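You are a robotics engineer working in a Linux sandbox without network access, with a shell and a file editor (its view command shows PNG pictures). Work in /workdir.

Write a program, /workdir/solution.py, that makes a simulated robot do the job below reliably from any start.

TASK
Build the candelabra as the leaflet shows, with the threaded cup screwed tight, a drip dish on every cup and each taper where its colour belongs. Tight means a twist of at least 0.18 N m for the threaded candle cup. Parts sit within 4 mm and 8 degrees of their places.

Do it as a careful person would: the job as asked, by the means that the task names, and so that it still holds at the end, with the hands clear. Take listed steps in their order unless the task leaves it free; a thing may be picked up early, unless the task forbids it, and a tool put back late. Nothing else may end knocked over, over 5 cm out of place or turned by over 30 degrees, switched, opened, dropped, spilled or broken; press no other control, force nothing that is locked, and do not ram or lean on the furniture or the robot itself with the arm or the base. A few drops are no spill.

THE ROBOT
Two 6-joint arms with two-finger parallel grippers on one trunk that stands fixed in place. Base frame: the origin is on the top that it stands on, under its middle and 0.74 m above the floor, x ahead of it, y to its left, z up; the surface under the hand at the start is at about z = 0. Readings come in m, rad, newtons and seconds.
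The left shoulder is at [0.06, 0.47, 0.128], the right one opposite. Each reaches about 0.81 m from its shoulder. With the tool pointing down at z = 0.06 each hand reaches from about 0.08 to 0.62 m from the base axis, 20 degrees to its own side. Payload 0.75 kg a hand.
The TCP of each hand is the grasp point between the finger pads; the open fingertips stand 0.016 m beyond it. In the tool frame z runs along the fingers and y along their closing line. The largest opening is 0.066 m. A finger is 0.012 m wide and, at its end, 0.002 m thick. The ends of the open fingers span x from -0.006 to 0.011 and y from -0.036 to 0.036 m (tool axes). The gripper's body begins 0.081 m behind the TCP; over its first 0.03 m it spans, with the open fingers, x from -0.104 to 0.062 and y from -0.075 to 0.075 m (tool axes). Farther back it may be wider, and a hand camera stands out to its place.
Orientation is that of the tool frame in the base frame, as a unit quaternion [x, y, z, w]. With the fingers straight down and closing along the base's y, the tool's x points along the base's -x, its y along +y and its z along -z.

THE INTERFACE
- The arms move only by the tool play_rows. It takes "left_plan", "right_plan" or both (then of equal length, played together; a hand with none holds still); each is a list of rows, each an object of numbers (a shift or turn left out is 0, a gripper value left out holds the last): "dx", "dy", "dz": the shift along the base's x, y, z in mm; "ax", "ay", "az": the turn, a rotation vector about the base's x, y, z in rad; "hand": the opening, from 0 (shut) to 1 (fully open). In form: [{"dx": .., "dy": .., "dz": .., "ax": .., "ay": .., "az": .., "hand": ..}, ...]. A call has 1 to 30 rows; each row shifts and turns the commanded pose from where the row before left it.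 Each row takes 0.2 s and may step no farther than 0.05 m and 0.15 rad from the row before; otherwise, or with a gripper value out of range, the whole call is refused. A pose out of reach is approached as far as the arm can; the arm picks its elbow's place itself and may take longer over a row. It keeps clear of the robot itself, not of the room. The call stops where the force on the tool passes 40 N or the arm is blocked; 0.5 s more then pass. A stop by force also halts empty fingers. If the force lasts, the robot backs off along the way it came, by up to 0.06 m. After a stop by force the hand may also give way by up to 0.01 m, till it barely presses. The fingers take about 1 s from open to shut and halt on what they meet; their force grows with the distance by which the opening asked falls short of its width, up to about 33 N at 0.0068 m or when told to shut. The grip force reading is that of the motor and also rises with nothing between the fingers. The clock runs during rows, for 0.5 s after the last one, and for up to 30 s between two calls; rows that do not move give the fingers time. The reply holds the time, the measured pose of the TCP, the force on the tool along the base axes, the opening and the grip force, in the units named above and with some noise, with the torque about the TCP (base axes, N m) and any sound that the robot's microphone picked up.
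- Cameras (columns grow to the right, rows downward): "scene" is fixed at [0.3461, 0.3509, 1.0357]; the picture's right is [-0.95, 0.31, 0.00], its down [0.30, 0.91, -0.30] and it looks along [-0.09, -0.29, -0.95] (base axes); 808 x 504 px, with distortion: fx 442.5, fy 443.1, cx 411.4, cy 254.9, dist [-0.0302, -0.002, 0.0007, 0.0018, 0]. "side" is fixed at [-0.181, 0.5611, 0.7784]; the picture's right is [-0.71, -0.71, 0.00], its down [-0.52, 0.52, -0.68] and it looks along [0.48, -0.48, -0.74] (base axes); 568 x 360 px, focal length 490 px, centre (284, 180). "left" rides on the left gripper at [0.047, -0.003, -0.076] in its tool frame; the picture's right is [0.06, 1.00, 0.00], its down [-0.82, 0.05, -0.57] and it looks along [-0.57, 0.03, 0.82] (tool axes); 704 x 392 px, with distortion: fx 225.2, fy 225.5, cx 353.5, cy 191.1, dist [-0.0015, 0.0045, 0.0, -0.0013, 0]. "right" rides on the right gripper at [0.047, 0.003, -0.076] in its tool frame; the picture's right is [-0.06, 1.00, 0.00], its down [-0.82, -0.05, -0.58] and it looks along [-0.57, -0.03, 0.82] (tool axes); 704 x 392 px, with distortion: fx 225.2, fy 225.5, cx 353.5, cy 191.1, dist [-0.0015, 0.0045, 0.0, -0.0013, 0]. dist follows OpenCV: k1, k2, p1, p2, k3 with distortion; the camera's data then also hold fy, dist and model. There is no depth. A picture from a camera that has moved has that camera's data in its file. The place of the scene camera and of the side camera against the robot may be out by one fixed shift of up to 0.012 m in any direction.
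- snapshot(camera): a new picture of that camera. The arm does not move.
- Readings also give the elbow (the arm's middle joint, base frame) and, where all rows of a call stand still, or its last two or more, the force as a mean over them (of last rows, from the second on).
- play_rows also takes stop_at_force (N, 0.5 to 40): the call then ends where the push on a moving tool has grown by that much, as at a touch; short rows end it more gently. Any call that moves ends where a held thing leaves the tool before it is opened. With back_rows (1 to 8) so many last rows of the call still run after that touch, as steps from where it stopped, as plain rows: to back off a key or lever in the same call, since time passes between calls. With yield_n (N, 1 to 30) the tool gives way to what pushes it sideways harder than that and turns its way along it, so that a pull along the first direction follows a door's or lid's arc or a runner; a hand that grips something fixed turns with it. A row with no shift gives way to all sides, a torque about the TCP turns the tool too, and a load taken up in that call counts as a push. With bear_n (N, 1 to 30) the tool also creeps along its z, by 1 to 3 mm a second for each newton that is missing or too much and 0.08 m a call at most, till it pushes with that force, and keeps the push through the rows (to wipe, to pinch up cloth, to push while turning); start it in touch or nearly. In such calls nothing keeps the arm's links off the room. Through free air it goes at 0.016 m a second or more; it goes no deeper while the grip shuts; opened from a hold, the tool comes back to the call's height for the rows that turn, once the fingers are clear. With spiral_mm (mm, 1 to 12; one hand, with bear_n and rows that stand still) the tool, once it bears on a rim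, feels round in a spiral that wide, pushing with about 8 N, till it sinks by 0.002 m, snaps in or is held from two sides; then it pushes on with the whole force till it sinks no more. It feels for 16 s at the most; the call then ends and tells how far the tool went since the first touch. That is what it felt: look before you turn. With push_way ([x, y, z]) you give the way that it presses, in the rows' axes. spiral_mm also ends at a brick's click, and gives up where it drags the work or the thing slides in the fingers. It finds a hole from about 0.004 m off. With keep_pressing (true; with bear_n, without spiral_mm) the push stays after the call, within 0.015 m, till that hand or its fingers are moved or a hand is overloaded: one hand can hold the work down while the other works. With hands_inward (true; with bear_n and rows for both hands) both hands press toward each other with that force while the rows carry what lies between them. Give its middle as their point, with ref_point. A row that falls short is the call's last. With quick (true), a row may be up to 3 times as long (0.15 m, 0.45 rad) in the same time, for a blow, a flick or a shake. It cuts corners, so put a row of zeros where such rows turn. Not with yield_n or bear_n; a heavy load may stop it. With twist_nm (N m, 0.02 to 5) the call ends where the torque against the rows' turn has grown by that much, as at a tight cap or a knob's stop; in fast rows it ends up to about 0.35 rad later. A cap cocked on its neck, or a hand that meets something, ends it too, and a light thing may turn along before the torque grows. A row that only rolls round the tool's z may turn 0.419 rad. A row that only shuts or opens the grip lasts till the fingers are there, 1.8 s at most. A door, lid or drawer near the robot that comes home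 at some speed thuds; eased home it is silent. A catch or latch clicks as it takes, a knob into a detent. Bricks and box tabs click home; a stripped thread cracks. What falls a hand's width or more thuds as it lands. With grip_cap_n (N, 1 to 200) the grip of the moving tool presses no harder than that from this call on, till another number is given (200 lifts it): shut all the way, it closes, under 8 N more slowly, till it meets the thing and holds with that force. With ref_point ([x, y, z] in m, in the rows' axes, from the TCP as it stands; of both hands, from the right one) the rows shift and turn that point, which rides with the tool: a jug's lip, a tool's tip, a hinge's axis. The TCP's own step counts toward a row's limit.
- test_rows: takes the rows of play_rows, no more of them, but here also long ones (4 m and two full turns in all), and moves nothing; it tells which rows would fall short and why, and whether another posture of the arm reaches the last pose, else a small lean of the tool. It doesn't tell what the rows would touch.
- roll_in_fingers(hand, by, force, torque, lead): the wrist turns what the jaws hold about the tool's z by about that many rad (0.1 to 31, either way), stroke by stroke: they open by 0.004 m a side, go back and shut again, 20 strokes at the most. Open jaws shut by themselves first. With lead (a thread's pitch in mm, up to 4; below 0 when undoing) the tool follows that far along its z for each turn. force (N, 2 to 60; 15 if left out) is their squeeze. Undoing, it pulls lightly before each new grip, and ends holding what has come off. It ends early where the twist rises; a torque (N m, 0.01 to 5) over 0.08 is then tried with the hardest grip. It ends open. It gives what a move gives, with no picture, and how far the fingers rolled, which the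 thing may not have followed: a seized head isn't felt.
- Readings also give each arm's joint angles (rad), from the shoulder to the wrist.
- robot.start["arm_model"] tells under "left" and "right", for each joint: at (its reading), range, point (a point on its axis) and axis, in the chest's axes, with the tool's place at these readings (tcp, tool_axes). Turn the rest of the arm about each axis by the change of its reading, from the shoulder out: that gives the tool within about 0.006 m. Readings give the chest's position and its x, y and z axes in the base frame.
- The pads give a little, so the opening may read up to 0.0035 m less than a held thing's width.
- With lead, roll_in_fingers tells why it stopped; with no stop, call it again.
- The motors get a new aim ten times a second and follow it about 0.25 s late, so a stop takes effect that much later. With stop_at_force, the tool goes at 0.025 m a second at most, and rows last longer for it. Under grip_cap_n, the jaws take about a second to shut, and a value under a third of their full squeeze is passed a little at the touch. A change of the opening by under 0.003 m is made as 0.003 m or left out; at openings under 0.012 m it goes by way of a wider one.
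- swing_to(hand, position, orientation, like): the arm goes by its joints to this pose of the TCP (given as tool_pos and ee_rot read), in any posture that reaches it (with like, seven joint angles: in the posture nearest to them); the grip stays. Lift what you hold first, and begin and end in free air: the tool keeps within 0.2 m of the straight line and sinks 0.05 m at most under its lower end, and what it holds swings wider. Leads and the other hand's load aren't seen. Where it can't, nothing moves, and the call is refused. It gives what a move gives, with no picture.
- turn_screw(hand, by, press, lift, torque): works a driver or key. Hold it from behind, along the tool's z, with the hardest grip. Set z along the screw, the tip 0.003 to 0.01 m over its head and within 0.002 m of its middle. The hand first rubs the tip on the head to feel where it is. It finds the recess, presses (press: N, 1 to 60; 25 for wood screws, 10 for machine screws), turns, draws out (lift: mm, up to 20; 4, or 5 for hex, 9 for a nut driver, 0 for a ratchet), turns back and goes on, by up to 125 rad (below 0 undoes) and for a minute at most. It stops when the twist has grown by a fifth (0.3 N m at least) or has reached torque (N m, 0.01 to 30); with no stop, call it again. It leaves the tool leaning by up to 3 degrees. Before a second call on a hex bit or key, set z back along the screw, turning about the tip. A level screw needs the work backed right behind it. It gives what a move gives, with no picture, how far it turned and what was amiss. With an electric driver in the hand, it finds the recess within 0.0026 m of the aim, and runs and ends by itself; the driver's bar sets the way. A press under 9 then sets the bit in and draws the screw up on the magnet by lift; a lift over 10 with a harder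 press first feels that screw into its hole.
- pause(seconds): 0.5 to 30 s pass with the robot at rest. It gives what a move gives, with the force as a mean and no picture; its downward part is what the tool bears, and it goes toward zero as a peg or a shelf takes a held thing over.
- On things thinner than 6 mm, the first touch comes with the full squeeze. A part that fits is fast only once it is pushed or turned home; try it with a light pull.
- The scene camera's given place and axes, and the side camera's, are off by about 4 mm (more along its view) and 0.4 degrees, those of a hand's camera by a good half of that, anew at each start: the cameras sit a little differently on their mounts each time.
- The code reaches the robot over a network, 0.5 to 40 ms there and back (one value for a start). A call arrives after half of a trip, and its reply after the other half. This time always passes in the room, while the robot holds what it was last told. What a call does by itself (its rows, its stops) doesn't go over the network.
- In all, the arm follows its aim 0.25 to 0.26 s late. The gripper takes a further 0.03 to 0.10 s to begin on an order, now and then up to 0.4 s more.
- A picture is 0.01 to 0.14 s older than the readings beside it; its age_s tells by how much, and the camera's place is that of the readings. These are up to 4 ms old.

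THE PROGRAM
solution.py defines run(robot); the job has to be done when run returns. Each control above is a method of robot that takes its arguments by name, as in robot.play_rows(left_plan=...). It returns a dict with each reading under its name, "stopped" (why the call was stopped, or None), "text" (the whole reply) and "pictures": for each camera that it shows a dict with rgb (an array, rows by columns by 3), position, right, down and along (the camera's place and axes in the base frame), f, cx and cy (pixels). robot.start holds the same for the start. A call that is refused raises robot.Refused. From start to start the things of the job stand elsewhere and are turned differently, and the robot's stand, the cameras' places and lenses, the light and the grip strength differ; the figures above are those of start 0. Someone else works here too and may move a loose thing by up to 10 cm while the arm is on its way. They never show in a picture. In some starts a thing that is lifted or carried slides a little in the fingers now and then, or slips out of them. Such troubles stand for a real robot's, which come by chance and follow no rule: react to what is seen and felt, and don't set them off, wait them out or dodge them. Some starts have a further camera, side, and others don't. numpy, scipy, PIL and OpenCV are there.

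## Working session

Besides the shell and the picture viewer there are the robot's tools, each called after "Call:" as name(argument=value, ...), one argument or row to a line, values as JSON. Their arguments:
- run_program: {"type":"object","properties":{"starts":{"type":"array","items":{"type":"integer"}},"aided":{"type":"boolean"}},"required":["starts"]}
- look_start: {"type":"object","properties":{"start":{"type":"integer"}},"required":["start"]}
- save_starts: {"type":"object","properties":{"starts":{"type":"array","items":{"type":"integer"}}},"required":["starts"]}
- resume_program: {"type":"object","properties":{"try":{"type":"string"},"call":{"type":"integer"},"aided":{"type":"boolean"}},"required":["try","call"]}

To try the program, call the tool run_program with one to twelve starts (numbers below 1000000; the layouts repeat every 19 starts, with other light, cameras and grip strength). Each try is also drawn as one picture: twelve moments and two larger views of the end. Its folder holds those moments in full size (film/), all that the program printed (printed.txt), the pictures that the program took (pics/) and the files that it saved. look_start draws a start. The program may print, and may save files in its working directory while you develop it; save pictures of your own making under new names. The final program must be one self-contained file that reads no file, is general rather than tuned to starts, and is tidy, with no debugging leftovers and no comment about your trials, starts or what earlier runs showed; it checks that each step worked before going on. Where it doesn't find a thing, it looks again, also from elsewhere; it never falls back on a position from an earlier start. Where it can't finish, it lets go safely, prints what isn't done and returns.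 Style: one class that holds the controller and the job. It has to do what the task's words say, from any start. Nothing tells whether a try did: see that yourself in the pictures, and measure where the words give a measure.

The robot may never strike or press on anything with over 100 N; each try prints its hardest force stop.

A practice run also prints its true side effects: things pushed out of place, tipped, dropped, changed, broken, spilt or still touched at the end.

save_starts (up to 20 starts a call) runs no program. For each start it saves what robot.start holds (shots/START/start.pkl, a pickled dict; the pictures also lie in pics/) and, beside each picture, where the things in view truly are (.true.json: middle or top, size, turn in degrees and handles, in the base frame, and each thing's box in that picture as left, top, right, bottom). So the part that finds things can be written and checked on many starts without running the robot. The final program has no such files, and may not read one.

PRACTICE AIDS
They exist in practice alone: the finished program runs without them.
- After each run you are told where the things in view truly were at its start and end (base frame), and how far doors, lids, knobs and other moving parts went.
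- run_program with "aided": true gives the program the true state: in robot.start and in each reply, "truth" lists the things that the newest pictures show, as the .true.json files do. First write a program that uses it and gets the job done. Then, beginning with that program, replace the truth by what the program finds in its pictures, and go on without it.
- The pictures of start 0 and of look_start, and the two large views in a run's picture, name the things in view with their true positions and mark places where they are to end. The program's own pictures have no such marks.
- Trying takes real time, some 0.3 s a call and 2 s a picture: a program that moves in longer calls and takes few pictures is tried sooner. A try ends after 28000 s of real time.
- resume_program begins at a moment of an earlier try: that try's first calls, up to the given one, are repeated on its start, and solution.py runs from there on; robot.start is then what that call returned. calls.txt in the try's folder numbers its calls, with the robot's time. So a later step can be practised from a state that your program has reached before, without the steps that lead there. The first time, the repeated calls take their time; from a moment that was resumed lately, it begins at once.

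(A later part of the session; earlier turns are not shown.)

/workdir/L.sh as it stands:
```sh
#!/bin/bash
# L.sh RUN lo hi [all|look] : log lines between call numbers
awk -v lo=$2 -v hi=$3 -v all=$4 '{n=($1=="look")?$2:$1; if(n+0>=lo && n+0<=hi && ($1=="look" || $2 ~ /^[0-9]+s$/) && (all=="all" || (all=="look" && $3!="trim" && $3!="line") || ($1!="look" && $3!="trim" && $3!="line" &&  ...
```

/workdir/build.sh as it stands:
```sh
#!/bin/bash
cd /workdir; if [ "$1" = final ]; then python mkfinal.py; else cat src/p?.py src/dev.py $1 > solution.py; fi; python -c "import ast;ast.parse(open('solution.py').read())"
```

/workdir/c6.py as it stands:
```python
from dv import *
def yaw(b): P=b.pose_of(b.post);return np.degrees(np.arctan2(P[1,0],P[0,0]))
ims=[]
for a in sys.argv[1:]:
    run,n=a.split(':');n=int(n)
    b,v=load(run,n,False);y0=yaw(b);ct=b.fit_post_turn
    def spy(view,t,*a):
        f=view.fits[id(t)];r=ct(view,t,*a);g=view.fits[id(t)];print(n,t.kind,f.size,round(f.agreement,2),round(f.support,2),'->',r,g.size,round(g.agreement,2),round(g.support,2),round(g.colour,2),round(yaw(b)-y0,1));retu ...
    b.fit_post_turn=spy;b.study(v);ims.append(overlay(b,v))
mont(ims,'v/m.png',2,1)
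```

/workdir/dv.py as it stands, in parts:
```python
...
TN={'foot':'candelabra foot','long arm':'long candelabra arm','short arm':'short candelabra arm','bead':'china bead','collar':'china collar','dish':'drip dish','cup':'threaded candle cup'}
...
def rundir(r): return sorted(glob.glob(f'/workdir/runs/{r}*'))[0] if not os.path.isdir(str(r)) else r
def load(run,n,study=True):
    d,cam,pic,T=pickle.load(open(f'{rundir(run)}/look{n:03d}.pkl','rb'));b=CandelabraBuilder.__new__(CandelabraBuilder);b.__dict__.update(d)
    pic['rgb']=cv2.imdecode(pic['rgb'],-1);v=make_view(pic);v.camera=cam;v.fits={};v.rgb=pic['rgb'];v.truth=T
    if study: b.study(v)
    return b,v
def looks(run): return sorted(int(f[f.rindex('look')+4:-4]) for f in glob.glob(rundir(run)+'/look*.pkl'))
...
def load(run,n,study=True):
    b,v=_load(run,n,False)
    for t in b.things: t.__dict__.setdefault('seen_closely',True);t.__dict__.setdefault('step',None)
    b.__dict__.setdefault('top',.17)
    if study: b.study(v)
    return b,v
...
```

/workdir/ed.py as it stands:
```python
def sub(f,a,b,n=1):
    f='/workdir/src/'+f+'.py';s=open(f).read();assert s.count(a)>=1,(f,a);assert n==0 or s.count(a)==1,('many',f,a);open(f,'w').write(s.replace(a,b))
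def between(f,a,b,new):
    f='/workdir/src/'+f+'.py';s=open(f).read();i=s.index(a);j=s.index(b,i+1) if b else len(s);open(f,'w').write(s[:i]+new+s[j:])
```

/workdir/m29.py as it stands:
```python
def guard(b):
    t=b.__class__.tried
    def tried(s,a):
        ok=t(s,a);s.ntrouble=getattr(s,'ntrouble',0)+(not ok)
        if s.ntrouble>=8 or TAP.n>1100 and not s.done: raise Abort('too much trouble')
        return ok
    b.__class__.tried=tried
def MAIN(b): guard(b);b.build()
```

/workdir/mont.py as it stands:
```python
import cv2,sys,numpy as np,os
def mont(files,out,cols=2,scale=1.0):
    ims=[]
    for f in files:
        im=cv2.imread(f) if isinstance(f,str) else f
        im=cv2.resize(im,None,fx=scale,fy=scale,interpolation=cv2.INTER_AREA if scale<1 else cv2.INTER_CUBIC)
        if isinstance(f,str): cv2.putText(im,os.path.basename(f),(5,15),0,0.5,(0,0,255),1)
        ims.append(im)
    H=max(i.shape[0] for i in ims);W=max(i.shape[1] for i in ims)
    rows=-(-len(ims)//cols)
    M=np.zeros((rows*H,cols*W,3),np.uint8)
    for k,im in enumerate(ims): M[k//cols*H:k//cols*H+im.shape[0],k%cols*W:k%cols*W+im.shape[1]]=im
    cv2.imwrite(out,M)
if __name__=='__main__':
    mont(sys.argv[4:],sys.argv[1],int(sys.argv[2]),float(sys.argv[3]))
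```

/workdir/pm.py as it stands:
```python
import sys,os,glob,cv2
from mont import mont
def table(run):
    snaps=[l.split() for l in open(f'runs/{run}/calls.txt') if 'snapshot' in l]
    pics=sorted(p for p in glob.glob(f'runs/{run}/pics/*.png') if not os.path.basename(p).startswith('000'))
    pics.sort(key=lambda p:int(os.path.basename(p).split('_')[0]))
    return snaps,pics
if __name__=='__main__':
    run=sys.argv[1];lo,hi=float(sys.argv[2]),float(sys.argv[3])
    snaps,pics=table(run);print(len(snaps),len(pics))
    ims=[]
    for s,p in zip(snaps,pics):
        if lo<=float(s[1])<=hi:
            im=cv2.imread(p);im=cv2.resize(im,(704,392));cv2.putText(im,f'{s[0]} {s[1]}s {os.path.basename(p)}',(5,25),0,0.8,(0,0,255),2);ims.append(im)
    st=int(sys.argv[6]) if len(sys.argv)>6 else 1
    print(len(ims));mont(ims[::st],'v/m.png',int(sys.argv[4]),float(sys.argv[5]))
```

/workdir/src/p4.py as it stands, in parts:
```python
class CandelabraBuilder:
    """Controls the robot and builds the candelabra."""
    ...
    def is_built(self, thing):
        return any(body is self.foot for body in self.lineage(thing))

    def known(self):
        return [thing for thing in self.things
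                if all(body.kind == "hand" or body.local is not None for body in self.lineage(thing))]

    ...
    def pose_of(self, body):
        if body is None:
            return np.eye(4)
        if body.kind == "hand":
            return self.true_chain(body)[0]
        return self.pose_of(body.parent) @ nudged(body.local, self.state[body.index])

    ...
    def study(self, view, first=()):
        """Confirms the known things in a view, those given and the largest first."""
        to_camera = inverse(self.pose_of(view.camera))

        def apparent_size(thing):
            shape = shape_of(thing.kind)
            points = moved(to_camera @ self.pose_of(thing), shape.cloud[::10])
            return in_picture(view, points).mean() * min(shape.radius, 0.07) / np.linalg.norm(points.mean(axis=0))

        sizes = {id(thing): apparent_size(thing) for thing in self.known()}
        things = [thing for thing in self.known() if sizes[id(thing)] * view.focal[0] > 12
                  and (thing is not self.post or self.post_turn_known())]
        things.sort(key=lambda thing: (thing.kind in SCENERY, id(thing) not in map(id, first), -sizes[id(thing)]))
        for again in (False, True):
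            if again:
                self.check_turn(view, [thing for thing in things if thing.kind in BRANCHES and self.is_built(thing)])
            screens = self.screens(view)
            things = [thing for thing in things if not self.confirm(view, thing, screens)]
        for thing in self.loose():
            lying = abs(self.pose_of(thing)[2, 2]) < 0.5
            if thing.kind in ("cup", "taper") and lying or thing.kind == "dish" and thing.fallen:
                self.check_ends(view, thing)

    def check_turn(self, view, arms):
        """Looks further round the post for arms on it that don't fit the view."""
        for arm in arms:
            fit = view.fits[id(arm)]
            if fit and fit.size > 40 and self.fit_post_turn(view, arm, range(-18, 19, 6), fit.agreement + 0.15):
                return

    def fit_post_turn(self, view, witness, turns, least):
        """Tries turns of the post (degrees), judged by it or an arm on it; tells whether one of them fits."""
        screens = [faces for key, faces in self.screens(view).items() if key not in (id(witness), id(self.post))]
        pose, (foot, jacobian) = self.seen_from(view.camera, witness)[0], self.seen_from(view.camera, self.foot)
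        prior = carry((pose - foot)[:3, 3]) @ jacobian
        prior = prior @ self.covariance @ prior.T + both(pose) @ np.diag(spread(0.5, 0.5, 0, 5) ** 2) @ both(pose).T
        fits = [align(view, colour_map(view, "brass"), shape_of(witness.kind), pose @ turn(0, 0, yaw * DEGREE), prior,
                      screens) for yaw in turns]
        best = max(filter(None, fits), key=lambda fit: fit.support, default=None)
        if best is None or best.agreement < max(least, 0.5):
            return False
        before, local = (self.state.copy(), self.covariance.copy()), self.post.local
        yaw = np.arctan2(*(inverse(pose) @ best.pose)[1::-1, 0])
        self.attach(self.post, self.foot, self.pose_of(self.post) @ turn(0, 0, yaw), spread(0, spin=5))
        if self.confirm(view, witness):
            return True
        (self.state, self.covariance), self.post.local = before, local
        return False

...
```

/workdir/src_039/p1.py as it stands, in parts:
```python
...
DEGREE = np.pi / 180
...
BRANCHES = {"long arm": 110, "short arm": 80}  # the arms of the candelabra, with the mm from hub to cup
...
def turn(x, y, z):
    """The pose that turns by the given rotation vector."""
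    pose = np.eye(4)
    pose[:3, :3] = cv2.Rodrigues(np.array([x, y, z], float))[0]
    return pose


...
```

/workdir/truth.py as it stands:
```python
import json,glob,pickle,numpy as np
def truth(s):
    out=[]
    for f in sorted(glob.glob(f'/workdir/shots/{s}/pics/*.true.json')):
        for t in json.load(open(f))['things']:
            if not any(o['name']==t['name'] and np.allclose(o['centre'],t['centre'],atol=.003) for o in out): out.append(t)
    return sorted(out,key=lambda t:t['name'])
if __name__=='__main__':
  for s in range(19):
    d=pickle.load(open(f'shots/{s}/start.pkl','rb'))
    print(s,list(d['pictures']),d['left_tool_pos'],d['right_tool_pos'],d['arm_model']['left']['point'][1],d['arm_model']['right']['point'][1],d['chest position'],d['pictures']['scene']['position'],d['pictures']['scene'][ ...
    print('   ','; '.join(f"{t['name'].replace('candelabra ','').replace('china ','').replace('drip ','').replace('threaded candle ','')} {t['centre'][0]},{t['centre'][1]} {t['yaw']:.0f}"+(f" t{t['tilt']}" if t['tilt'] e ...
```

View /workdir/v/m.png

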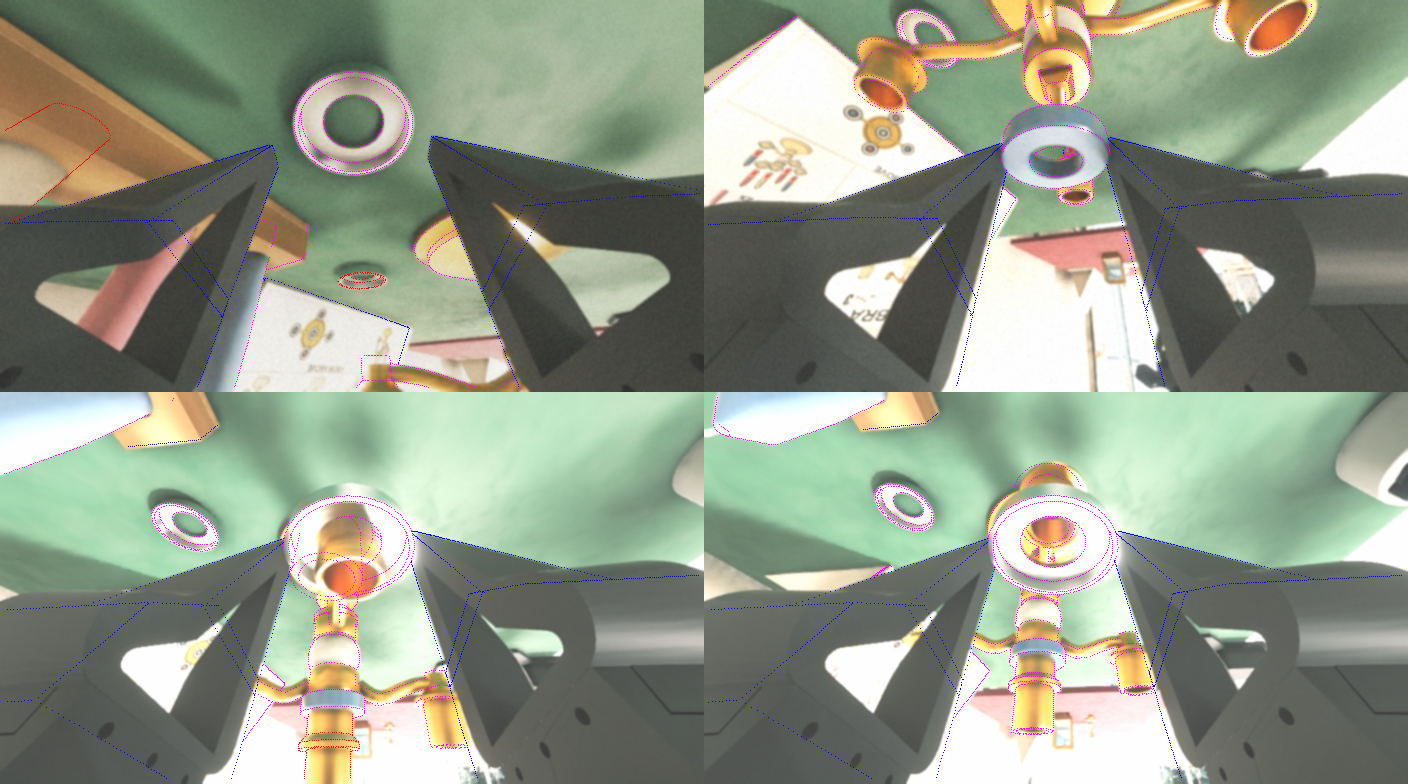

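```bash
cd /workdir; cat > e_23.py <<'E'
from ed import *
sub('p4','''            if again:
                self.check_turn(view, [thing for thing in things if thing.kind in BRANCHES and self.is_built(thing)])
''','''            if again and id(self.foot) in map(id, first):
                self.check_turn(view, [thing for thing in things if thing.kind in BRANCHES and self.is_built(thing)])
''')
sub('p4','''            if fit and fit.size > 40 and self.fit_post_turn(view, arm, range(-18, 19, 6), fit.agreement + 0.15):''','''            if fit and fit.size > 60 and self.fit_post_turn(view, arm, range(-18, 19, 6), 0.65):''')
sub('p4','''best.agreement < max(least, 0.5):''','''best.agreement < least:''')
E
python e_23.py; cat > c4.py <<'E'
from dv import *
def yaw(b): P=b.pose_of(b.post);return np.degrees(np.arctan2(P[1,0],P[0,0]))
for run in sys.argv[2:]:
  out=[];calls=0;found=[];rec=[]
  for n in looks(run)[::int(sys.argv[1])]:
    b,v=load(run,n,False)
    if not b.steps[0].part or b.foot.local is None or not v.camera.parent: continue
    T=b.pose_of(v.camera.parent)[:3,3]
    if T[2]<.1 or np.linalg.norm((T-b.pose_of(b.foot)[:3,3])[:2])>.125: continue
    y0=yaw(b);hit=[];ct=b.fit_post_turn
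    def spy(view,t,*a):
        r=ct(view,t,*a)
        if r: hit.append(t.kind)
        return r
    b.fit_post_turn=spy;b.study(v,[b.foot]);calls+=1
    if hit: found.append((n,float(round(yaw(b)-y0,1))))
    y1=yaw(b)
    if calls%4==0:
        b,v=load(run,n,False);b.post.local=b.post.local@turn(0,0,14*DEGREE*(1 if calls%8 else -1));b.study(v,[b.foot]);rec.append(abs((yaw(b)-y1+180)%360-180))
  print(run,calls,'turns',found,'recovered %d/%d'%(sum(r<2 for r in rec),len(rec)),np.round([r for r in rec if r>=2]),flush=True)
E
export OMP_NUM_THREADS=1 OPENBLAS_NUM_THREADS=1; python -c "import dv"; (timeout 560 python c4.py 1 039_start102 037_start47 037_start38 037_start50 037_start41 037_start43 > v/a.txt 2>&1 & timeout 560 python c4.py 1 039_start108 037_start39 037_start40 037_start51 037_start53 037_start55 > v/b.txt 2>&1; wait); cat v/a.txt v/b.txt
```

```text
039_start102 97 turns [] recovered 17/24 [14. 14. 14. 14. 14. 14. 14.]
037_start47 83 turns [(215, -2.8), (221, -2.8), (227, -2.8), (411, 0.2), (617, 0.2)] recovered 13/20 [14. 14. 14. 14. 14. 14. 14.]
037_start38 92 turns [(227, -2.5), (233, -2.3), (238, -2.4), (243, -2.3), (248, -2.3), (253, -2.2), (259, -2.4), (354, 0.9), (360, 1.0), (464, 0.1), (472, 0.3), (478, 0.3)] recovered 17/23 [14. 14. 14. 14.  7. 14.]
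037_start50 87 turns [(279, -7.8), (281, -8.8), (283, -9.7)] recovered 15/21 [14. 14. 14. 14. 14. 14.]
037_start41 51 turns [] recovered 9/12 [14. 14. 14.]
037_start43 102 turns [(486, 0.2)] recovered 21/25 [14. 14. 14. 14.]
039_start108 97 turns [(747, -0.7), (755, -1.0), (767, -1.0), (779, -1.0)] recovered 14/24 [14. 14. 14. 14. 14. 14. 14. 14. 14. 14.]
037_start39 100 turns [] recovered 15/25 [14. 14. 14. 14. 14. 14. 14. 14. 14. 14.]
037_start40 94 turns [(612, 0.3)] recovered 17/23 [14. 14. 14. 14.  2. 14.]
037_start51 91 turns [(500, 0.6)] recovered 20/22 [13. 14.]
037_start53 85 turns [(380, 1.6), (394, -0.2)] recovered 17/21 [14. 14. 14. 14.]
037_start55 98 turns [(428, -0.7), (621, 0.3), (709, 0.2)] recovered 17/24 [14. 14. 14. 14. 14. 14. 14.]
```

```bash
cd /workdir; cat > c7.py <<'E'
from dv import *
def yaw(b): P=b.pose_of(b.post);return np.degrees(np.arctan2(P[1,0],P[0,0]))
for a in sys.argv[1:]:
    run,n=a.split(':');b,v=load(run,int(n),False);y0=yaw(b);b.study(v,[b.foot])
    print(a,round(y0,1),'->',round(yaw(b),1),[t.get('yaw',t) for t in v.truth if 'long' in t['name']])
E
python c7.py 037_start50:251 037_start50:279 037_start50:283 037_start38:227 037_start47:221 2>&1 | cut -c1-330; ./build.sh m29.py
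```

```text
Traceback (most recent call last):
  File "/workdir/c7.py", line 4, in <module>
    run,n=a.split(':');b,v=load(run,int(n),False);y0=yaw(b);b.study(v,[b.foot])
                           ~~~~^^^^^^^^^^^^^^^^^^
  File "/workdir/dv.py", line 52, in load
    b,v=_load3(run,n,False)
        ~~~~~~^^^^^^^^^^^^^
  File "/workdir/dv.py", line 46, in load
    b,v=_load2(run,n,False)
        ~~~~~~^^^^^^^^^^^^^
  File "/workdir/dv.py", line 39, in load
    b,v=_load(run,n,False)
        ~~~~~^^^^^^^^^^^^^
  File "/workdir/dv.py", line 21, in load
    d,cam,pic,T=pickle.load(open(f'{rundir(run)}/look{n:03d}.pkl','rb'));b=CandelabraBuilder.__new__(CandelabraBuilder);b.__dict__.update(d)
                            ~~~~^^^^^^^^^^^^^^^^^^^^^^^^^^^^^^^^^^^^^^^
FileNotFoundError: [Errno 2] No such file or directory: '/workdir/runs/037_start50/look251.pkl'
```

```bash
cd /workdir; python c7.py 037_start50:279 037_start50:283 037_start38:227 037_start47:221 2>&1 | cut -c1-330; grep -n "stroke\|TROUBLE" runs/037_start50/log.txt | head -20
```

```text
037_start50:279 -166.6 -> -174.4 [-168.0]
037_start50:283 -166.8 -> -176.4 [-168.0]
037_start38:227 178.1 -> 175.7 [175.0]
037_start47:221 174.4 -> 171.6 [-9.0]
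162:212 338s stroke 0 False False 2.03 5.50 26.40
169:223 360s stroke 1 False False 5.82 3.94 27.20
172:228 376s stroke 2 False False 9.61 2.88 27.60
175:233 391s stroke 3 False False 13.40 2.19 27.60
179:239 408s stroke 4 False False 17.19 1.29 27.60
182:244 423s stroke 5 False False 20.98 0.67 27.20
185:249 438s stroke 6 False False 24.77 -0.12 26.40
190:255 450s stroke 7 True False 25.12 -0.99 26.40
194:261 461s stroke 8 True True 25.58 -1.36 26.40
```

```bash
cd /workdir; sed -i 's/b.study(v);ims/b.study(v,[b.foot]);ims/' c6.py; sed -i 's/    b,v=load(run,n,False);y0=yaw(b)/    b,v=load(run,n,False);b.check_turn=lambda *a:None;b.study(v,[b.foot]);ims.append(overlay(b,v));b,v=load(run,n,False);y0=yaw(b)/' c6.py; python c6.py 037_start50:279 037_start50:283; ./L.sh 037_start50 272 300 all | cut -c1-170 | head -40
```

```text
279 short arm 214 0.42 0.14 -> True 203 0.68 0.27 0.78 -8.0
283 long arm 196 0.53 0.28 -> False 196 0.53 0.28 0.75 -0.0
283 short arm 187 0.36 0.21 -> True 149 0.66 0.33 0.85 -9.7
274 479s grip dish 51.20
 look 276 left: tap!16 tap!28 dis+90 dis+64
 look 279 left: foo+79 lon+56 sho!41 bea+67 col+63 tap+89 tap+94 tap+94 tap+97 tap+89 rac+91 dis+92 dis+88 dis+90 dis+63
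 look 281 left: foo+82 lon!54 sho!39 bea+87 col+95 tap+93 tap+97 tap+98 tap+100 tap+94 rac+94 dis!17 dis+75 dis+97 dis+81
281 489s line [-0.3 0.4 -6.1 | 0.0 -0.1 0.3]
282 491s trim [0.4 0.3 1.6 | -0.1 -0.2 0.3]
 look 283 left: foo+77 lon!54 sho!38 bea+78 tap+83 tap+100 tap+98 tap+91 tap+91 rac+93 dis!51 dis+76 dis+95 dis+82
283 491s line [0.5 0.3 1.5 | -0.0 -0.2 0.3]
284 493s down [1.4 0.6 -19.4 | 0.0 0.0 0.0]
285 494s down [1.4 0.7 -17.2 | 0.0 0.0 0.0]
286 494s down [1.1 0.4 -14.0 | 0.0 0.0 0.0]
287 495s down [1.4 0.5 -9.8 | 0.0 0.0 0.0]
288 496s down [0.3 1.1 -8.0 | 0.0 0.0 0.0]
289 497s down [0.5 0.8 -4.3 | 0.0 0.0 0.0]
290 498s down [0.2 1.3 -2.2 | 0.0 0.0 0.0]
291 499s down [-0.2 1.8 -1.2 | 0.0 0.0 0.0]
291 499s lowered 0 [-0.2 1.8 -1.2 | 0.9 0.2 0.9]
 look 292 left: foo+82 lon+55 sho+83 bea+100 tap+70 tap+100 tap+97 tap+91 tap+71 rac+83 dis+88 dis+89
292 499s looked 0 [-0.4 1.9 -1.2 | 0.9 0.4 1.0]
 look 295 left: foo+73 lon!47 sho!39 bea+96 col+100 tap+89 tap+86 tap+96 tap+90 tap+97 rac+80 dis+88 dis+80 dis+99 dis+85
295 503s left [0.173, 0.137, -0.285]
295 503s CHK
 look 296 scene: foo!60 tap!88 tap!68 tap!70 tap!73 tap!90 dis!87 dis!85 dis!79 dis!82
296 503s leg dish right 1 1.85 27.10
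```

View /workdir/v/m.png

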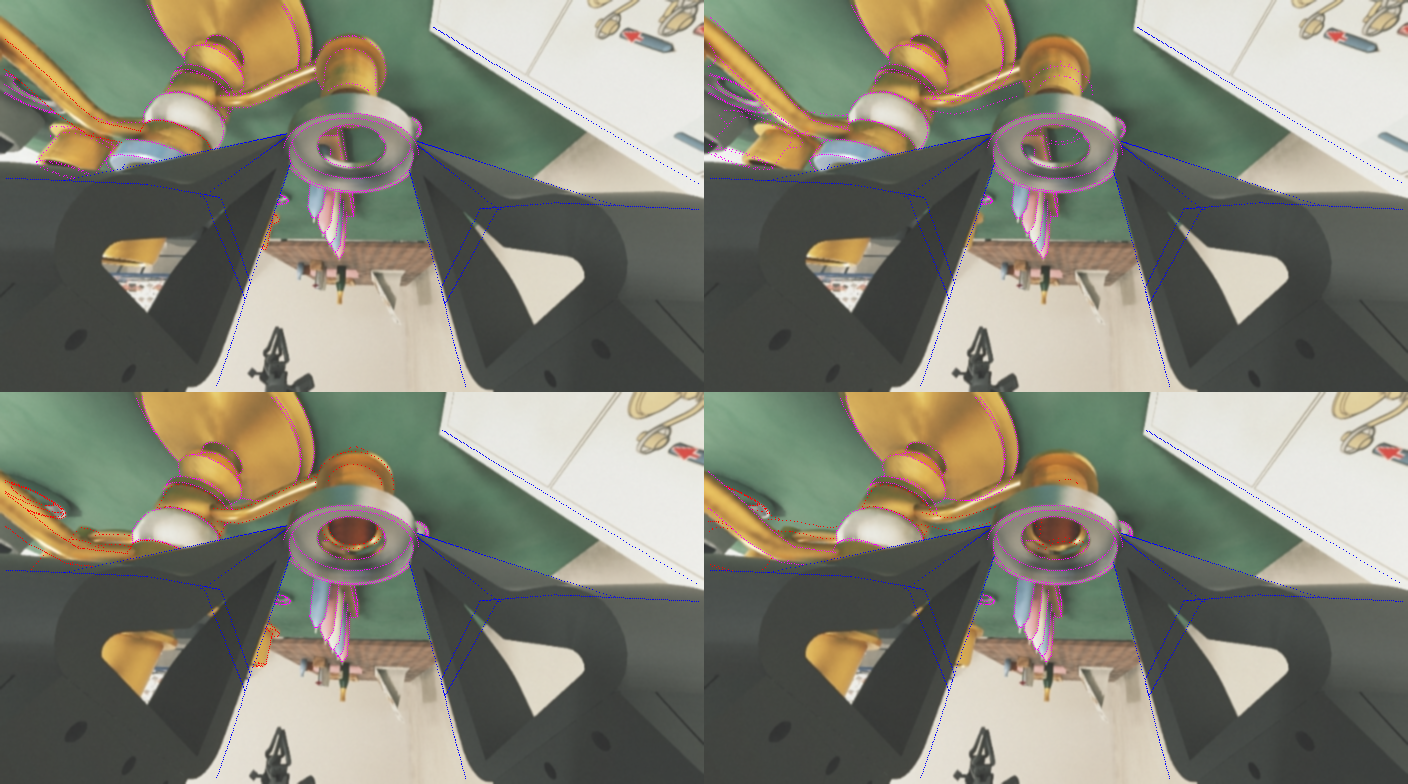

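```bash
cd /workdir; cat > c8.py <<'E'
from dv import *
def yaw(b,t): P=b.pose_of(t);return np.degrees(np.arctan2(P[1,0],P[0,0]))
def w(a): return round((a+90)%180-90,1)
for run in sys.argv[1:]:
  L=looks(run);out=[]
  for n in L[::max(1,len(L)//14)]+L[-1:]:
    d,cam,pic,T=pickle.load(open(f'{rundir(run)}/look{n:03d}.pkl','rb'));b=CandelabraBuilder.__new__(CandelabraBuilder);b.__dict__.update(d)
    Y={t['name']:t['yaw'] for t in T}
    if not b.steps[2].part or b.foot.local is None or len({TN['long arm'],TN['short arm'],TN['foot']}&set(Y))<3: continue
    l,s=Y[TN['long arm']],Y[TN['short arm']]
    out.append('%d:f%.0f rel%.0f err(%.0f,%.0f)'%(n,Y[TN['foot']],w(s-l-90),w(yaw(b,b.steps[0].part)-l),w(yaw(b,b.steps[2].part)-s)))
  print(run,' '.join(out[:6]+out[-1:]))
E
python c8.py 037_start{50,38,39,40,41,42,43,47,48,51,53,55} 039_start102 039_start108
```

```text
037_start50 137:f13 rel0 err(-0,1) 172:f13 rel0 err(-0,0) 216:f13 rel0 err(-0,0) 276:f13 rel1 err(0,-0) 315:f13 rel0 err(0,0) 364:f13 rel1 err(0,-0) 664:f13 rel1 err(1,-0)
037_start38 171:f178 rel0 err(-0,-0) 212:f178 rel0 err(-0,-0) 270:f175 rel0 err(0,0) 313:f175 rel0 err(-0,-0) 360:f175 rel0 err(-0,-1) 406:f175 rel0 err(-0,-0) 619:f175 rel0 err(-1,-0)
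037_start39 166:f166 rel-1 err(-0,-0) 216:f166 rel-1 err(-0,-0) 287:f167 rel0 err(-0,-1) 340:f167 rel-1 err(-0,-0) 389:f167 rel-1 err(0,0) 441:f167 rel-1 err(0,0) 796:f167 rel-1 err(-0,-0)
037_start40 149:f9 rel-1 err(-0,-0) 190:f9 rel-1 err(-0,-0) 235:f9 rel-1 err(-0,-0) 302:f8 rel-1 err(1,0) 348:f8 rel-1 err(0,0) 394:f8 rel-1 err(1,0) 690:f8 rel-1 err(1,0)
037_start41 203:f2 rel0 err(0,0) 233:f2 rel0 err(0,0) 264:f2 rel0 err(0,0) 315:f2 rel0 err(-0,-0) 346:f2 rel0 err(-0,-0) 377:f2 rel0 err(0,0) 469:f2 rel0 err(0,0)
037_start42 146:f-87 rel0 err(-0,0) 189:f-87 rel0 err(-0,0) 235:f-87 rel0 err(-0,0) 300:f-87 rel0 err(-0,0) 345:f-87 rel0 err(-0,0) 394:f-87 rel0 err(-1,-0) 675:f-87 rel0 err(-0,0)
037_start43 205:f85 rel0 err(0,0) 249:f85 rel0 err(0,0) 317:f85 rel0 err(-0,0) 364:f85 rel0 err(-0,-0) 419:f85 rel0 err(-0,-0) 472:f85 rel0 err(-0,-0) 766:f85 rel0 err(-1,-0)
037_start47 238:f84 rel1 err(1,0) 289:f84 rel1 err(1,0) 350:f82 rel1 err(1,1) 392:f82 rel1 err(1,1) 435:f82 rel1 err(0,0) 477:f82 rel1 err(1,1) 688:f82 rel1 err(1,1)
037_start48 204:f-20 rel0 err(0,-0) 246:f-20 rel0 err(0,-0) 313:f-21 rel0 err(0,0) 369:f-21 rel0 err(-0,-0) 412:f-21 rel0 err(0,0) 465:f-21 rel0 err(-0,-0) 711:f-21 rel0 err(0,0)
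037_start51 179:f-80 rel1 err(0,-1) 218:f-80 rel1 err(-0,-0) 285:f-80 rel1 err(-0,-0) 336:f-80 rel1 err(-0,-0) 409:f-81 rel1 err(0,0) 468:f-81 rel1 err(-0,-0) 849:f-81 rel1 err(0,-0)
037_start53 204:f-90 rel0 err(-0,-0) 251:f-90 rel0 err(-0,-0) 323:f-90 rel-1 err(-0,0) 369:f-90 rel-1 err(-1,0) 414:f-90 rel-1 err(-0,1) 462:f-90 rel-1 err(-0,1) 728:f-90 rel-1 err(-0,1)
037_start55 214:f-173 rel0 err(-0,0) 257:f-173 rel0 err(-0,0) 322:f-174 rel-1 err(-0,1) 376:f-174 rel-1 err(-1,0) 480:f-174 rel-1 err(-1,0) 532:f-174 rel-1 err(-1,0) 797:f-174 rel0 err(0,0)
039_start102 232:f92 rel-2 err(0,0) 277:f92 rel-2 err(0,0) 334:f91 rel-2 err(0,0) 400:f91 rel-2 err(0,0) 455:f91 rel-2 err(0,-0) 505:f91 rel-2 err(0,0) 783:f91 rel-2 err(0,0)
039_start108 223:f-80 rel0 err(-0,0) 283:f-80 rel0 err(-0,0) 358:f-82 rel0 err(0,0) 415:f-82 rel0 err(0,0) 470:f-82 rel0 err(-0,0) 528:f-82 rel0 err(0,0) 852:f-82 rel1 err(1,-0)
```

```bash
cd /workdir; cat > e_24.py <<'E'
from ed import *
sub('p4','''                self.check_turn(view, [thing for thing in things if thing.kind in BRANCHES and self.is_built(thing)])
''','''                self.check_turn(view)
''')
between('p4','    def check_turn(self, view, arms):','    def fit_post_turn(','''    def check_turn(self, view):
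        """Looks further round the post for the arms on it if none of them comes near to fitting the view."""
        arms = [thing for thing in self.known() if thing.kind in BRANCHES and self.is_built(thing)
                and view.fits.get(id(thing)) and view.fits[id(thing)].size > 60]
        if all(view.fits[id(arm)].agreement < 0.45 for arm in arms):
            for arm in arms:
                if self.fit_post_turn(view, arm, range(-18, 19, 6), 0.63):
                    return

''')
E
python e_24.py; export OMP_NUM_THREADS=1 OPENBLAS_NUM_THREADS=1; python -c "import dv"; (timeout 560 python c4.py 1 039_start102 037_start47 037_start38 037_start50 037_start41 037_start43 037_start42 > v/a.txt 2>&1 & timeout 560 python c4.py 1 039_start108 037_start39 037_start40 037_start51 037_start53 037_start55 037_start48 > v/b.txt 2>&1; wait); cat v/a.txt v/b.txt
```

```text
039_start102 97 turns [] recovered 17/24 [14. 14. 14. 14. 14. 14. 14.]
037_start47 83 turns [(411, 0.2)] recovered 12/20 [14. 14. 14. 14. 14. 14. 14. 14.]
037_start38 92 turns [] recovered 12/23 [ 9.  2.  2. 14. 14. 14. 14. 14.  7. 14. 14.]
037_start50 87 turns [] recovered 15/21 [14. 14. 14. 14. 14. 14.]
037_start41 51 turns [] recovered 10/12 [14. 14.]
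037_start43 102 turns [] recovered 19/25 [14. 14. 14. 14. 14. 14.]
037_start42 86 turns [] recovered 18/21 [14. 14. 14.]
039_start108 97 turns [] recovered 14/24 [14. 14. 14. 14. 14. 14. 14. 14. 14. 14.]
037_start39 100 turns [] recovered 17/25 [14. 14. 14. 14. 14. 14. 14. 14.]
037_start40 94 turns [] recovered 17/23 [14. 14. 14. 14. 14.  2.]
037_start51 91 turns [] recovered 18/22 [ 9. 13. 14. 14.]
037_start53 85 turns [] recovered 16/21 [14. 14. 14. 14. 14.]
037_start55 98 turns [] recovered 18/24 [14. 20. 14. 14. 14. 14.]
037_start48 102 turns [] recovered 20/25 [14. 14. 35. 14. 14.]
```

```bash
cd /workdir; ./build.sh m29.py; cp -r src src_040; grep -c "def check_turn" solution.py; cat S.sh
```

```text
1
#!/bin/bash
# S.sh RUN : compact summary
python - "$@" <<'P'
import sys,glob,re
for run in sys.argv[1:]:
  for d in sorted(glob.glob('/workdir/runs/%s*'%run)):
    out=[];n=0
    for l in open(d+'/log.txt'):
        w=l.split()
        if len(w)<3: continue
        if w[2]=='leg': out.append('%s:%s/%s%s'%(w[0],w[3][:3],w[-4][0],w[-1].split('.')[0])+('x'+w[-3] if w[-3]!='1' else ''))
        elif w[2]=='lowered': out[-1]+='.'
        elif w[2]=='stroke': out[-1]+='s'
        elif w[2]=='TROUBLE': out.append('!!%s[%s]'%(w[0],' '.join(w[3:]).replace('the ','')[:26]))
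        elif w[2]=='accept' and 'twist' not in l and 'torque' not in l: out.append('<%s stop>'%w[0])
        elif w[2]=='real': out.append(' '.join(w[1:]))
    print(d[14:],' '.join(out))
P
```

Call:
run_program(
  starts=[56,57,58,59,60,61],
  aided=true,
)

```text
start 56: the program ran to its end; ended at 1174 s after 710 calls; force stops 0; side effects: none; picture: runs/040_start56/film.png
truly, at the start (base frame, m): candelabra foot middle [0.268, -0.042, 0.085], turned 0.0 degrees; long candelabra arm middle [0.246, 0.279, 0.023], turned -96.0 degrees; china bead middle [0.179, 0.088, 0.012], turned -139.0 degrees; short candelabra arm middle [0.315, 0.285, 0.023], turned -90.0 degrees; china collar middle [0.404, 0.284, 0.005], turned 65.0 degrees; drip dish middle [0.171, -0.181, 0.006], turned -120.0 degrees; blue taper middle [0.419, 0.058, 0.068], turned -8.0 degrees; drip dish middle [0.21, -0.379, 0.006], turned 20.0 degrees; blue taper middle [0.396, -0.096, 0.068], turned -8.0 degrees; drip dish middle [0.164, -0.276, 0.006], turned -98.0 degrees; pink taper middle [0.389, -0.148, 0.068], turned -8.0 degrees; drip dish middle [0.563, -0.117, 0.006], turned -160.0 degrees; pink taper middle [0.412, 0.007, 0.068], turned -8.0 degrees; drip dish middle [0.406, -0.289, 0.006], turned -157.0 degrees; cream taper middle [0.404, -0.045, 0.068], turned -8.0 degrees; threaded candle cup middle [0.125, 0.214, 0.019], turned 102.0 degrees
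truly, at the end (base frame, m): candelabra foot middle [0.25, -0.008, 0.085], turned -1.0 degrees; long candelabra arm middle [0.25, -0.008, 0.111], turned 179.0 degrees; china bead middle [0.25, -0.007, 0.118], turned -139.0 degrees; short candelabra arm middle [0.25, -0.008, 0.153], turned -90.0 degrees; china collar middle [0.251, -0.007, 0.153], turned 4.0 degrees; drip dish middle [0.141, -0.007, 0.113], turned 6.0 degrees; blue taper middle [0.14, -0.006, 0.172], turned -91.0 degrees; drip dish middle [0.251, -0.008, 0.183], turned -142.0 degrees; blue taper middle [0.361, -0.01, 0.172], turned -9.0 degrees; drip dish middle [0.251, -0.087, 0.155], turned 171.0 degrees; pink taper middle [0.25, -0.088, 0.214], turned 21.0 degrees; drip dish middle [0.251, 0.072, 0.155], turned -122.0 degrees; pink taper middle [0.252, 0.072, 0.214], turned 41.0 degrees; drip dish middle [0.361, -0.008, 0.114], turned 174.0 degrees; cream taper middle [0.25, -0.008, 0.242], turned -20.0 degrees; threaded candle cup middle [0.25, -0.008, 0.181], turned -19.0 degrees
Trouble: the taper isn't where it was.
Trouble: the dish isn't where it was.
The candelabra is built.

start 57: the program ran to its end; ended at 1052 s after 690 calls; force stops 0; side effects: none; picture: runs/040_start57/film.png
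truly, at the start (base frame, m): candelabra foot middle [0.247, 0.074, 0.085], turned 178.0 degrees; long candelabra arm middle [0.21, 0.311, 0.023], turned 92.0 degrees; china bead middle [0.28, -0.084, 0.012], turned 81.0 degrees; short candelabra arm middle [0.311, 0.356, 0.023], turned 103.0 degrees; china collar middle [0.414, 0.423, 0.005], turned 61.0 degrees; drip dish middle [0.221, -0.255, 0.006], turned -142.0 degrees; blue taper middle [0.412, -0.07, 0.068], turned 1.0 degrees; drip dish middle [0.523, -0.263, 0.006], turned 21.0 degrees; blue taper middle [0.414, -0.226, 0.068], turned 1.0 degrees; drip dish middle [0.318, -0.284, 0.006], turned 135.0 degrees; pink taper middle [0.414, -0.278, 0.068], turned 1.0 degrees; drip dish middle [0.434, 0.024, 0.006], turned 142.0 degrees; pink taper middle [0.413, -0.122, 0.068], turned 1.0 degrees; drip dish middle [0.24, -0.166, 0.006], turned 106.0 degrees; cream taper middle [0.413, -0.174, 0.068], turned 1.0 degrees; threaded candle cup middle [0.404, 0.301, 0.019], turned 146.0 degrees
truly, at the end (base frame, m): candelabra foot middle [0.247, 0.074, 0.085], turned 178.0 degrees; long candelabra arm middle [0.246, 0.074, 0.111], turned 177.0 degrees; china bead middle [0.247, 0.075, 0.118], turned 23.0 degrees; short candelabra arm middle [0.246, 0.074, 0.153], turned 87.0 degrees; china collar middle [0.247, 0.075, 0.153], turned -74.0 degrees; drip dish middle [0.247, 0.074, 0.183], turned 179.0 degrees; blue taper middle [0.136, 0.08, 0.172], turned 118.0 degrees; drip dish middle [0.356, 0.07, 0.114], turned 7.0 degrees; blue taper middle [0.356, 0.068, 0.172], turned 68.0 degrees; drip dish middle [0.242, -0.005, 0.155], turned 172.0 degrees; pink taper middle [0.25, 0.155, 0.214], turned -15.0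 degrees; drip dish middle [0.136, 0.079, 0.113], turned 159.0 degrees; pink taper middle [0.242, -0.006, 0.214], turned 47.0 degrees; drip dish middle [0.249, 0.154, 0.155], turned 96.0 degrees; cream taper middle [0.247, 0.075, 0.242], turned 101.0 degrees; threaded candle cup middle [0.247, 0.074, 0.181], turned -21.0 degrees
Trouble: the bead slipped out of the fingers.
The candelabra is built.

start 58: the program ran to its end; ended at 991 s after 634 calls; force stops 0; side effects: none; picture: runs/040_start58/film.png
truly, at the start (base frame, m): candelabra foot middle [0.329, 0.085, 0.085], turned 166.0 degrees; long candelabra arm middle [0.148, 0.156, 0.023], turned -70.0 degrees; china bead middle [0.384, 0.24, 0.012], turned 70.0 degrees; short candelabra arm middle [0.285, 0.288, 0.023], turned -103.0 degrees; china collar middle [0.481, 0.3, 0.005], turned 172.0 degrees; drip dish middle [0.21, -0.204, 0.006], turned 17.0 degrees; blue taper middle [0.42, -0.071, 0.068], turned 0.0 degrees; drip dish middle [0.512, -0.146, 0.006], turned 61.0 degrees; blue taper middle [0.42, -0.227, 0.068], turned 0.0 degrees; drip dish middle [0.185, -0.343, 0.006], turned 174.0 degrees; pink taper middle [0.42, -0.279, 0.068], turned 0.0 degrees; drip dish middle [0.468, 0.029, 0.006], turned -63.0 degrees; pink taper middle [0.42, -0.123, 0.068], turned 0.0 degrees; drip dish middle [0.283, -0.095, 0.006], turned 112.0 degrees; cream taper middle [0.42, -0.175, 0.068], turned 0.0 degrees; threaded candle cup middle [0.47, 0.141, 0.019], turned 139.0 degrees
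truly, at the end (base frame, m): candelabra foot middle [0.328, 0.085, 0.085], turned 166.0 degrees; long candelabra arm middle [0.328, 0.085, 0.111], turned -104.0 degrees; china bead middle [0.328, 0.086, 0.118], turned 106.0 degrees; short candelabra arm middle [0.328, 0.085, 0.153], turned 167.0 degrees; china collar middle [0.328, 0.085, 0.153], turned 126.0 degrees; drip dish middle [0.354, 0.192, 0.113], turned 40.0 degrees; blue taper middle [0.354, 0.192, 0.172], turned 166.0 degrees; drip dish middle [0.407, 0.066, 0.155], turned 48.0 degrees; blue taper middle [0.302, -0.022, 0.172], turned 46.0 degrees; drip dish middle [0.328, 0.084, 0.183], turned 79.0 degrees; pink taper middle [0.406, 0.066, 0.214], turned -14.0 degrees; drip dish middle [0.251, 0.104, 0.155], turned -17.0 degrees; pink taper middle [0.251, 0.103, 0.214], turned 5.0 degrees; drip dish middle [0.303, -0.022, 0.114], turned 68.0 degrees; cream taper middle [0.328, 0.085, 0.242], turned 75.0 degrees; threaded candle cup middle [0.328, 0.085, 0.181], turned 20.0 degrees
The candelabra is built.

start 59: the program ran to its end; ended at 1021 s after 660 calls; force stops 0; side effects: none; picture: runs/040_start59/film.png
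truly, at the start (base frame, m): candelabra foot middle [0.279, 0.058, 0.085], turned 9.0 degrees; long candelabra arm middle [0.303, 0.345, 0.023], turned -4.0 degrees; china bead middle [0.118, 0.264, 0.012], turned -80.0 degrees; short candelabra arm middle [0.411, 0.15, 0.023], turned -92.0 degrees; china collar middle [0.321, 0.477, 0.005], turned -28.0 degrees; drip dish middle [0.333, 0.229, 0.006], turned 40.0 degrees; blue taper middle [0.419, -0.035, 0.068], turned -4.0 degrees; drip dish middle [0.049, -0.13, 0.006], turned 162.0 degrees; blue taper middle [0.407, -0.191, 0.068], turned -4.0 degrees; drip dish middle [0.251, -0.178, 0.006], turned -34.0 degrees; pink taper middle [0.403, -0.243, 0.068], turned -4.0 degrees; drip dish middle [0.249, -0.307, 0.006], turned 11.0 degrees; pink taper middle [0.415, -0.087, 0.068], turned -4.0 degrees; drip dish middle [0.153, -0.081, 0.006], turned 87.0 degrees; cream taper middle [0.411, -0.139, 0.068], turned -4.0 degrees; threaded candle cup middle [0.163, 0.175, 0.019], turned -165.0 degrees
truly, at the end (base frame, m): candelabra foot middle [0.278, 0.058, 0.085], turned 8.0 degrees; long candelabra arm middle [0.278, 0.058, 0.111], turned -81.0 degrees; china bead middle [0.278, 0.058, 0.118], turned 9.0 degrees; short candelabra arm middle [0.278, 0.058, 0.153], turned -172.0 degrees; china collar middle [0.279, 0.058, 0.153], turned -91.0 degrees; drip dish middle [0.26, 0.165, 0.113], turned 50.0 degrees; blue taper middle [0.26, 0.166, 0.172], turned 15.0 degrees; drip dish middle [0.279, 0.057, 0.183], turned 81.0 degrees; blue taper middle [0.296, -0.051, 0.172], turned 25.0 degrees; drip dish middle [0.297, -0.051, 0.114], turned -25.0 degrees; pink taper middle [0.199, 0.046, 0.214], turned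 14.0 degrees; drip dish middle [0.2, 0.046, 0.155], turned 48.0 degrees; pink taper middle [0.357, 0.069, 0.214], turned 15.0 degrees; drip dish middle [0.356, 0.069, 0.155], turned -130.0 degrees; cream taper middle [0.278, 0.057, 0.242], turned 63.0 degrees; threaded candle cup middle [0.278, 0.058, 0.181], turned 168.0 degrees
The candelabra is built.

start 60: the program ran to its end; ended at 1076 s after 675 calls; force stops 0; side effects: none; picture: runs/040_start60/film.png
truly, at the start (base frame, m): candelabra foot middle [0.297, 0.002, 0.085], turned 3.0 degrees; long candelabra arm middle [0.179, 0.248, 0.023], turned 90.0 degrees; china bead middle [0.28, 0.169, 0.012], turned 37.0 degrees; short candelabra arm middle [0.285, 0.327, 0.023], turned 58.0 degrees; china collar middle [0.421, 0.433, 0.005], turned 78.0 degrees; drip dish middle [0.48, 0.027, 0.006], turned 74.0 degrees; blue taper middle [0.42, -0.071, 0.068], turned 0.0 degrees; drip dish middle [0.312, -0.201, 0.006], turned -159.0 degrees; blue taper middle [0.42, -0.227, 0.068], turned 0.0 degrees; drip dish middle [0.594, -0.148, 0.006], turned -112.0 degrees; pink taper middle [0.42, -0.279, 0.068], turned 0.0 degrees; drip dish middle [0.143, -0.089, 0.006], turned -4.0 degrees; pink taper middle [0.42, -0.123, 0.068], turned 0.0 degrees; drip dish middle [0.508, -0.122, 0.006], turned 144.0 degrees; cream taper middle [0.42, -0.175, 0.068], turned 0.0 degrees; threaded candle cup middle [0.412, 0.289, 0.019], turned 72.0 degrees
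truly, at the end (base frame, m): candelabra foot middle [0.279, 0.038, 0.085], turned 2.0 degrees; long candelabra arm middle [0.278, 0.037, 0.111], turned 92.0 degrees; china bead middle [0.279, 0.037, 0.118], turned 60.0 degrees; short candelabra arm middle [0.279, 0.038, 0.153], turned 3.0 degrees; china collar middle [0.278, 0.037, 0.153], turned 69.0 degrees; drip dish middle [0.274, 0.147, 0.113], turned 43.0 degrees; blue taper middle [0.274, 0.148, 0.172], turned 82.0 degrees; drip dish middle [0.283, -0.072, 0.114], turned -156.0 degrees; blue taper middle [0.283, -0.073, 0.172], turned 32.0 degrees; drip dish middle [0.358, 0.042, 0.155], turned -68.0 degrees; pink taper middle [0.359, 0.042, 0.214], turned 3.0 degrees; drip dish middle [0.199, 0.033, 0.155], turned -9.0 degrees; pink taper middle [0.199, 0.033, 0.214], turned 62.0 degrees; drip dish middle [0.278, 0.037, 0.183], turned 117.0 degrees; cream taper middle [0.279, 0.038, 0.242], turned 81.0 degrees; threaded candle cup middle [0.279, 0.038, 0.181], turned -18.0 degrees
Trouble: the cup has moved.
The candelabra is built.

start 61: the program ran to its end; ended at 1112 s after 698 calls; force stops 0; side effects: none; picture: runs/040_start61/film.png
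truly, at the start (base frame, m): candelabra foot middle [0.31, 0.072, 0.085], turned -87.0 degrees; long candelabra arm middle [0.122, 0.243, 0.023], turned 165.0 degrees; china bead middle [0.463, 0.358, 0.012], turned -12.0 degrees; short candelabra arm middle [0.299, 0.264, 0.023], turned -94.0 degrees; china collar middle [0.474, 0.179, 0.005], turned -142.0 degrees; drip dish middle [0.296, -0.057, 0.006], turned -166.0 degrees; blue taper middle [0.455, -0.047, 0.068], turned 11.0 degrees; drip dish middle [0.154, 0.137, 0.006], turned 90.0 degrees; blue taper middle [0.486, -0.2, 0.068], turned 11.0 degrees; drip dish middle [0.117, 0.044, 0.006], turned 44.0 degrees; pink taper middle [0.496, -0.251, 0.068], turned 11.0 degrees; drip dish middle [0.24, -0.268, 0.006], turned -113.0 degrees; pink taper middle [0.465, -0.098, 0.068], turned 11.0 degrees; drip dish middle [0.325, -0.313, 0.006], turned 27.0 degrees; cream taper middle [0.476, -0.149, 0.068], turned 11.0 degrees; threaded candle cup middle [0.395, 0.295, 0.019], turned 0.0 degrees
truly, at the end (base frame, m): candelabra foot middle [0.31, 0.071, 0.085], turned -88.0 degrees; long candelabra arm middle [0.31, 0.071, 0.111], turned -88.0 degrees; china bead middle [0.31, 0.071, 0.118], turned -60.0 degrees; short candelabra arm middle [0.31, 0.071, 0.153], turned 2.0 degrees; china collar middle [0.31, 0.071, 0.153], turned -149.0 degrees; drip dish middle [0.31, 0.071, 0.183], turned -97.0 degrees; blue taper middle [0.307, 0.182, 0.172], turned 102.0 degrees; drip dish middle [0.307, 0.182, 0.113], turned 142.0 degrees; blue taper middle [0.314, -0.038, 0.172], turned 43.0 degrees; drip dish middle [0.39, 0.075, 0.155], turned 27.0 degrees; pink taper middle [0.39, 0.075, 0.214], turned 52.0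 degrees; drip dish middle [0.23, 0.067, 0.155], turned -165.0 degrees; pink taper middle [0.23, 0.068, 0.214], turned 24.0 degrees; drip dish middle [0.315, -0.038, 0.114], turned 27.0 degrees; cream taper middle [0.31, 0.071, 0.242], turned 83.0 degrees; threaded candle cup middle [0.31, 0.071, 0.181], turned -4.0 degrees
The candelabra is built.
```

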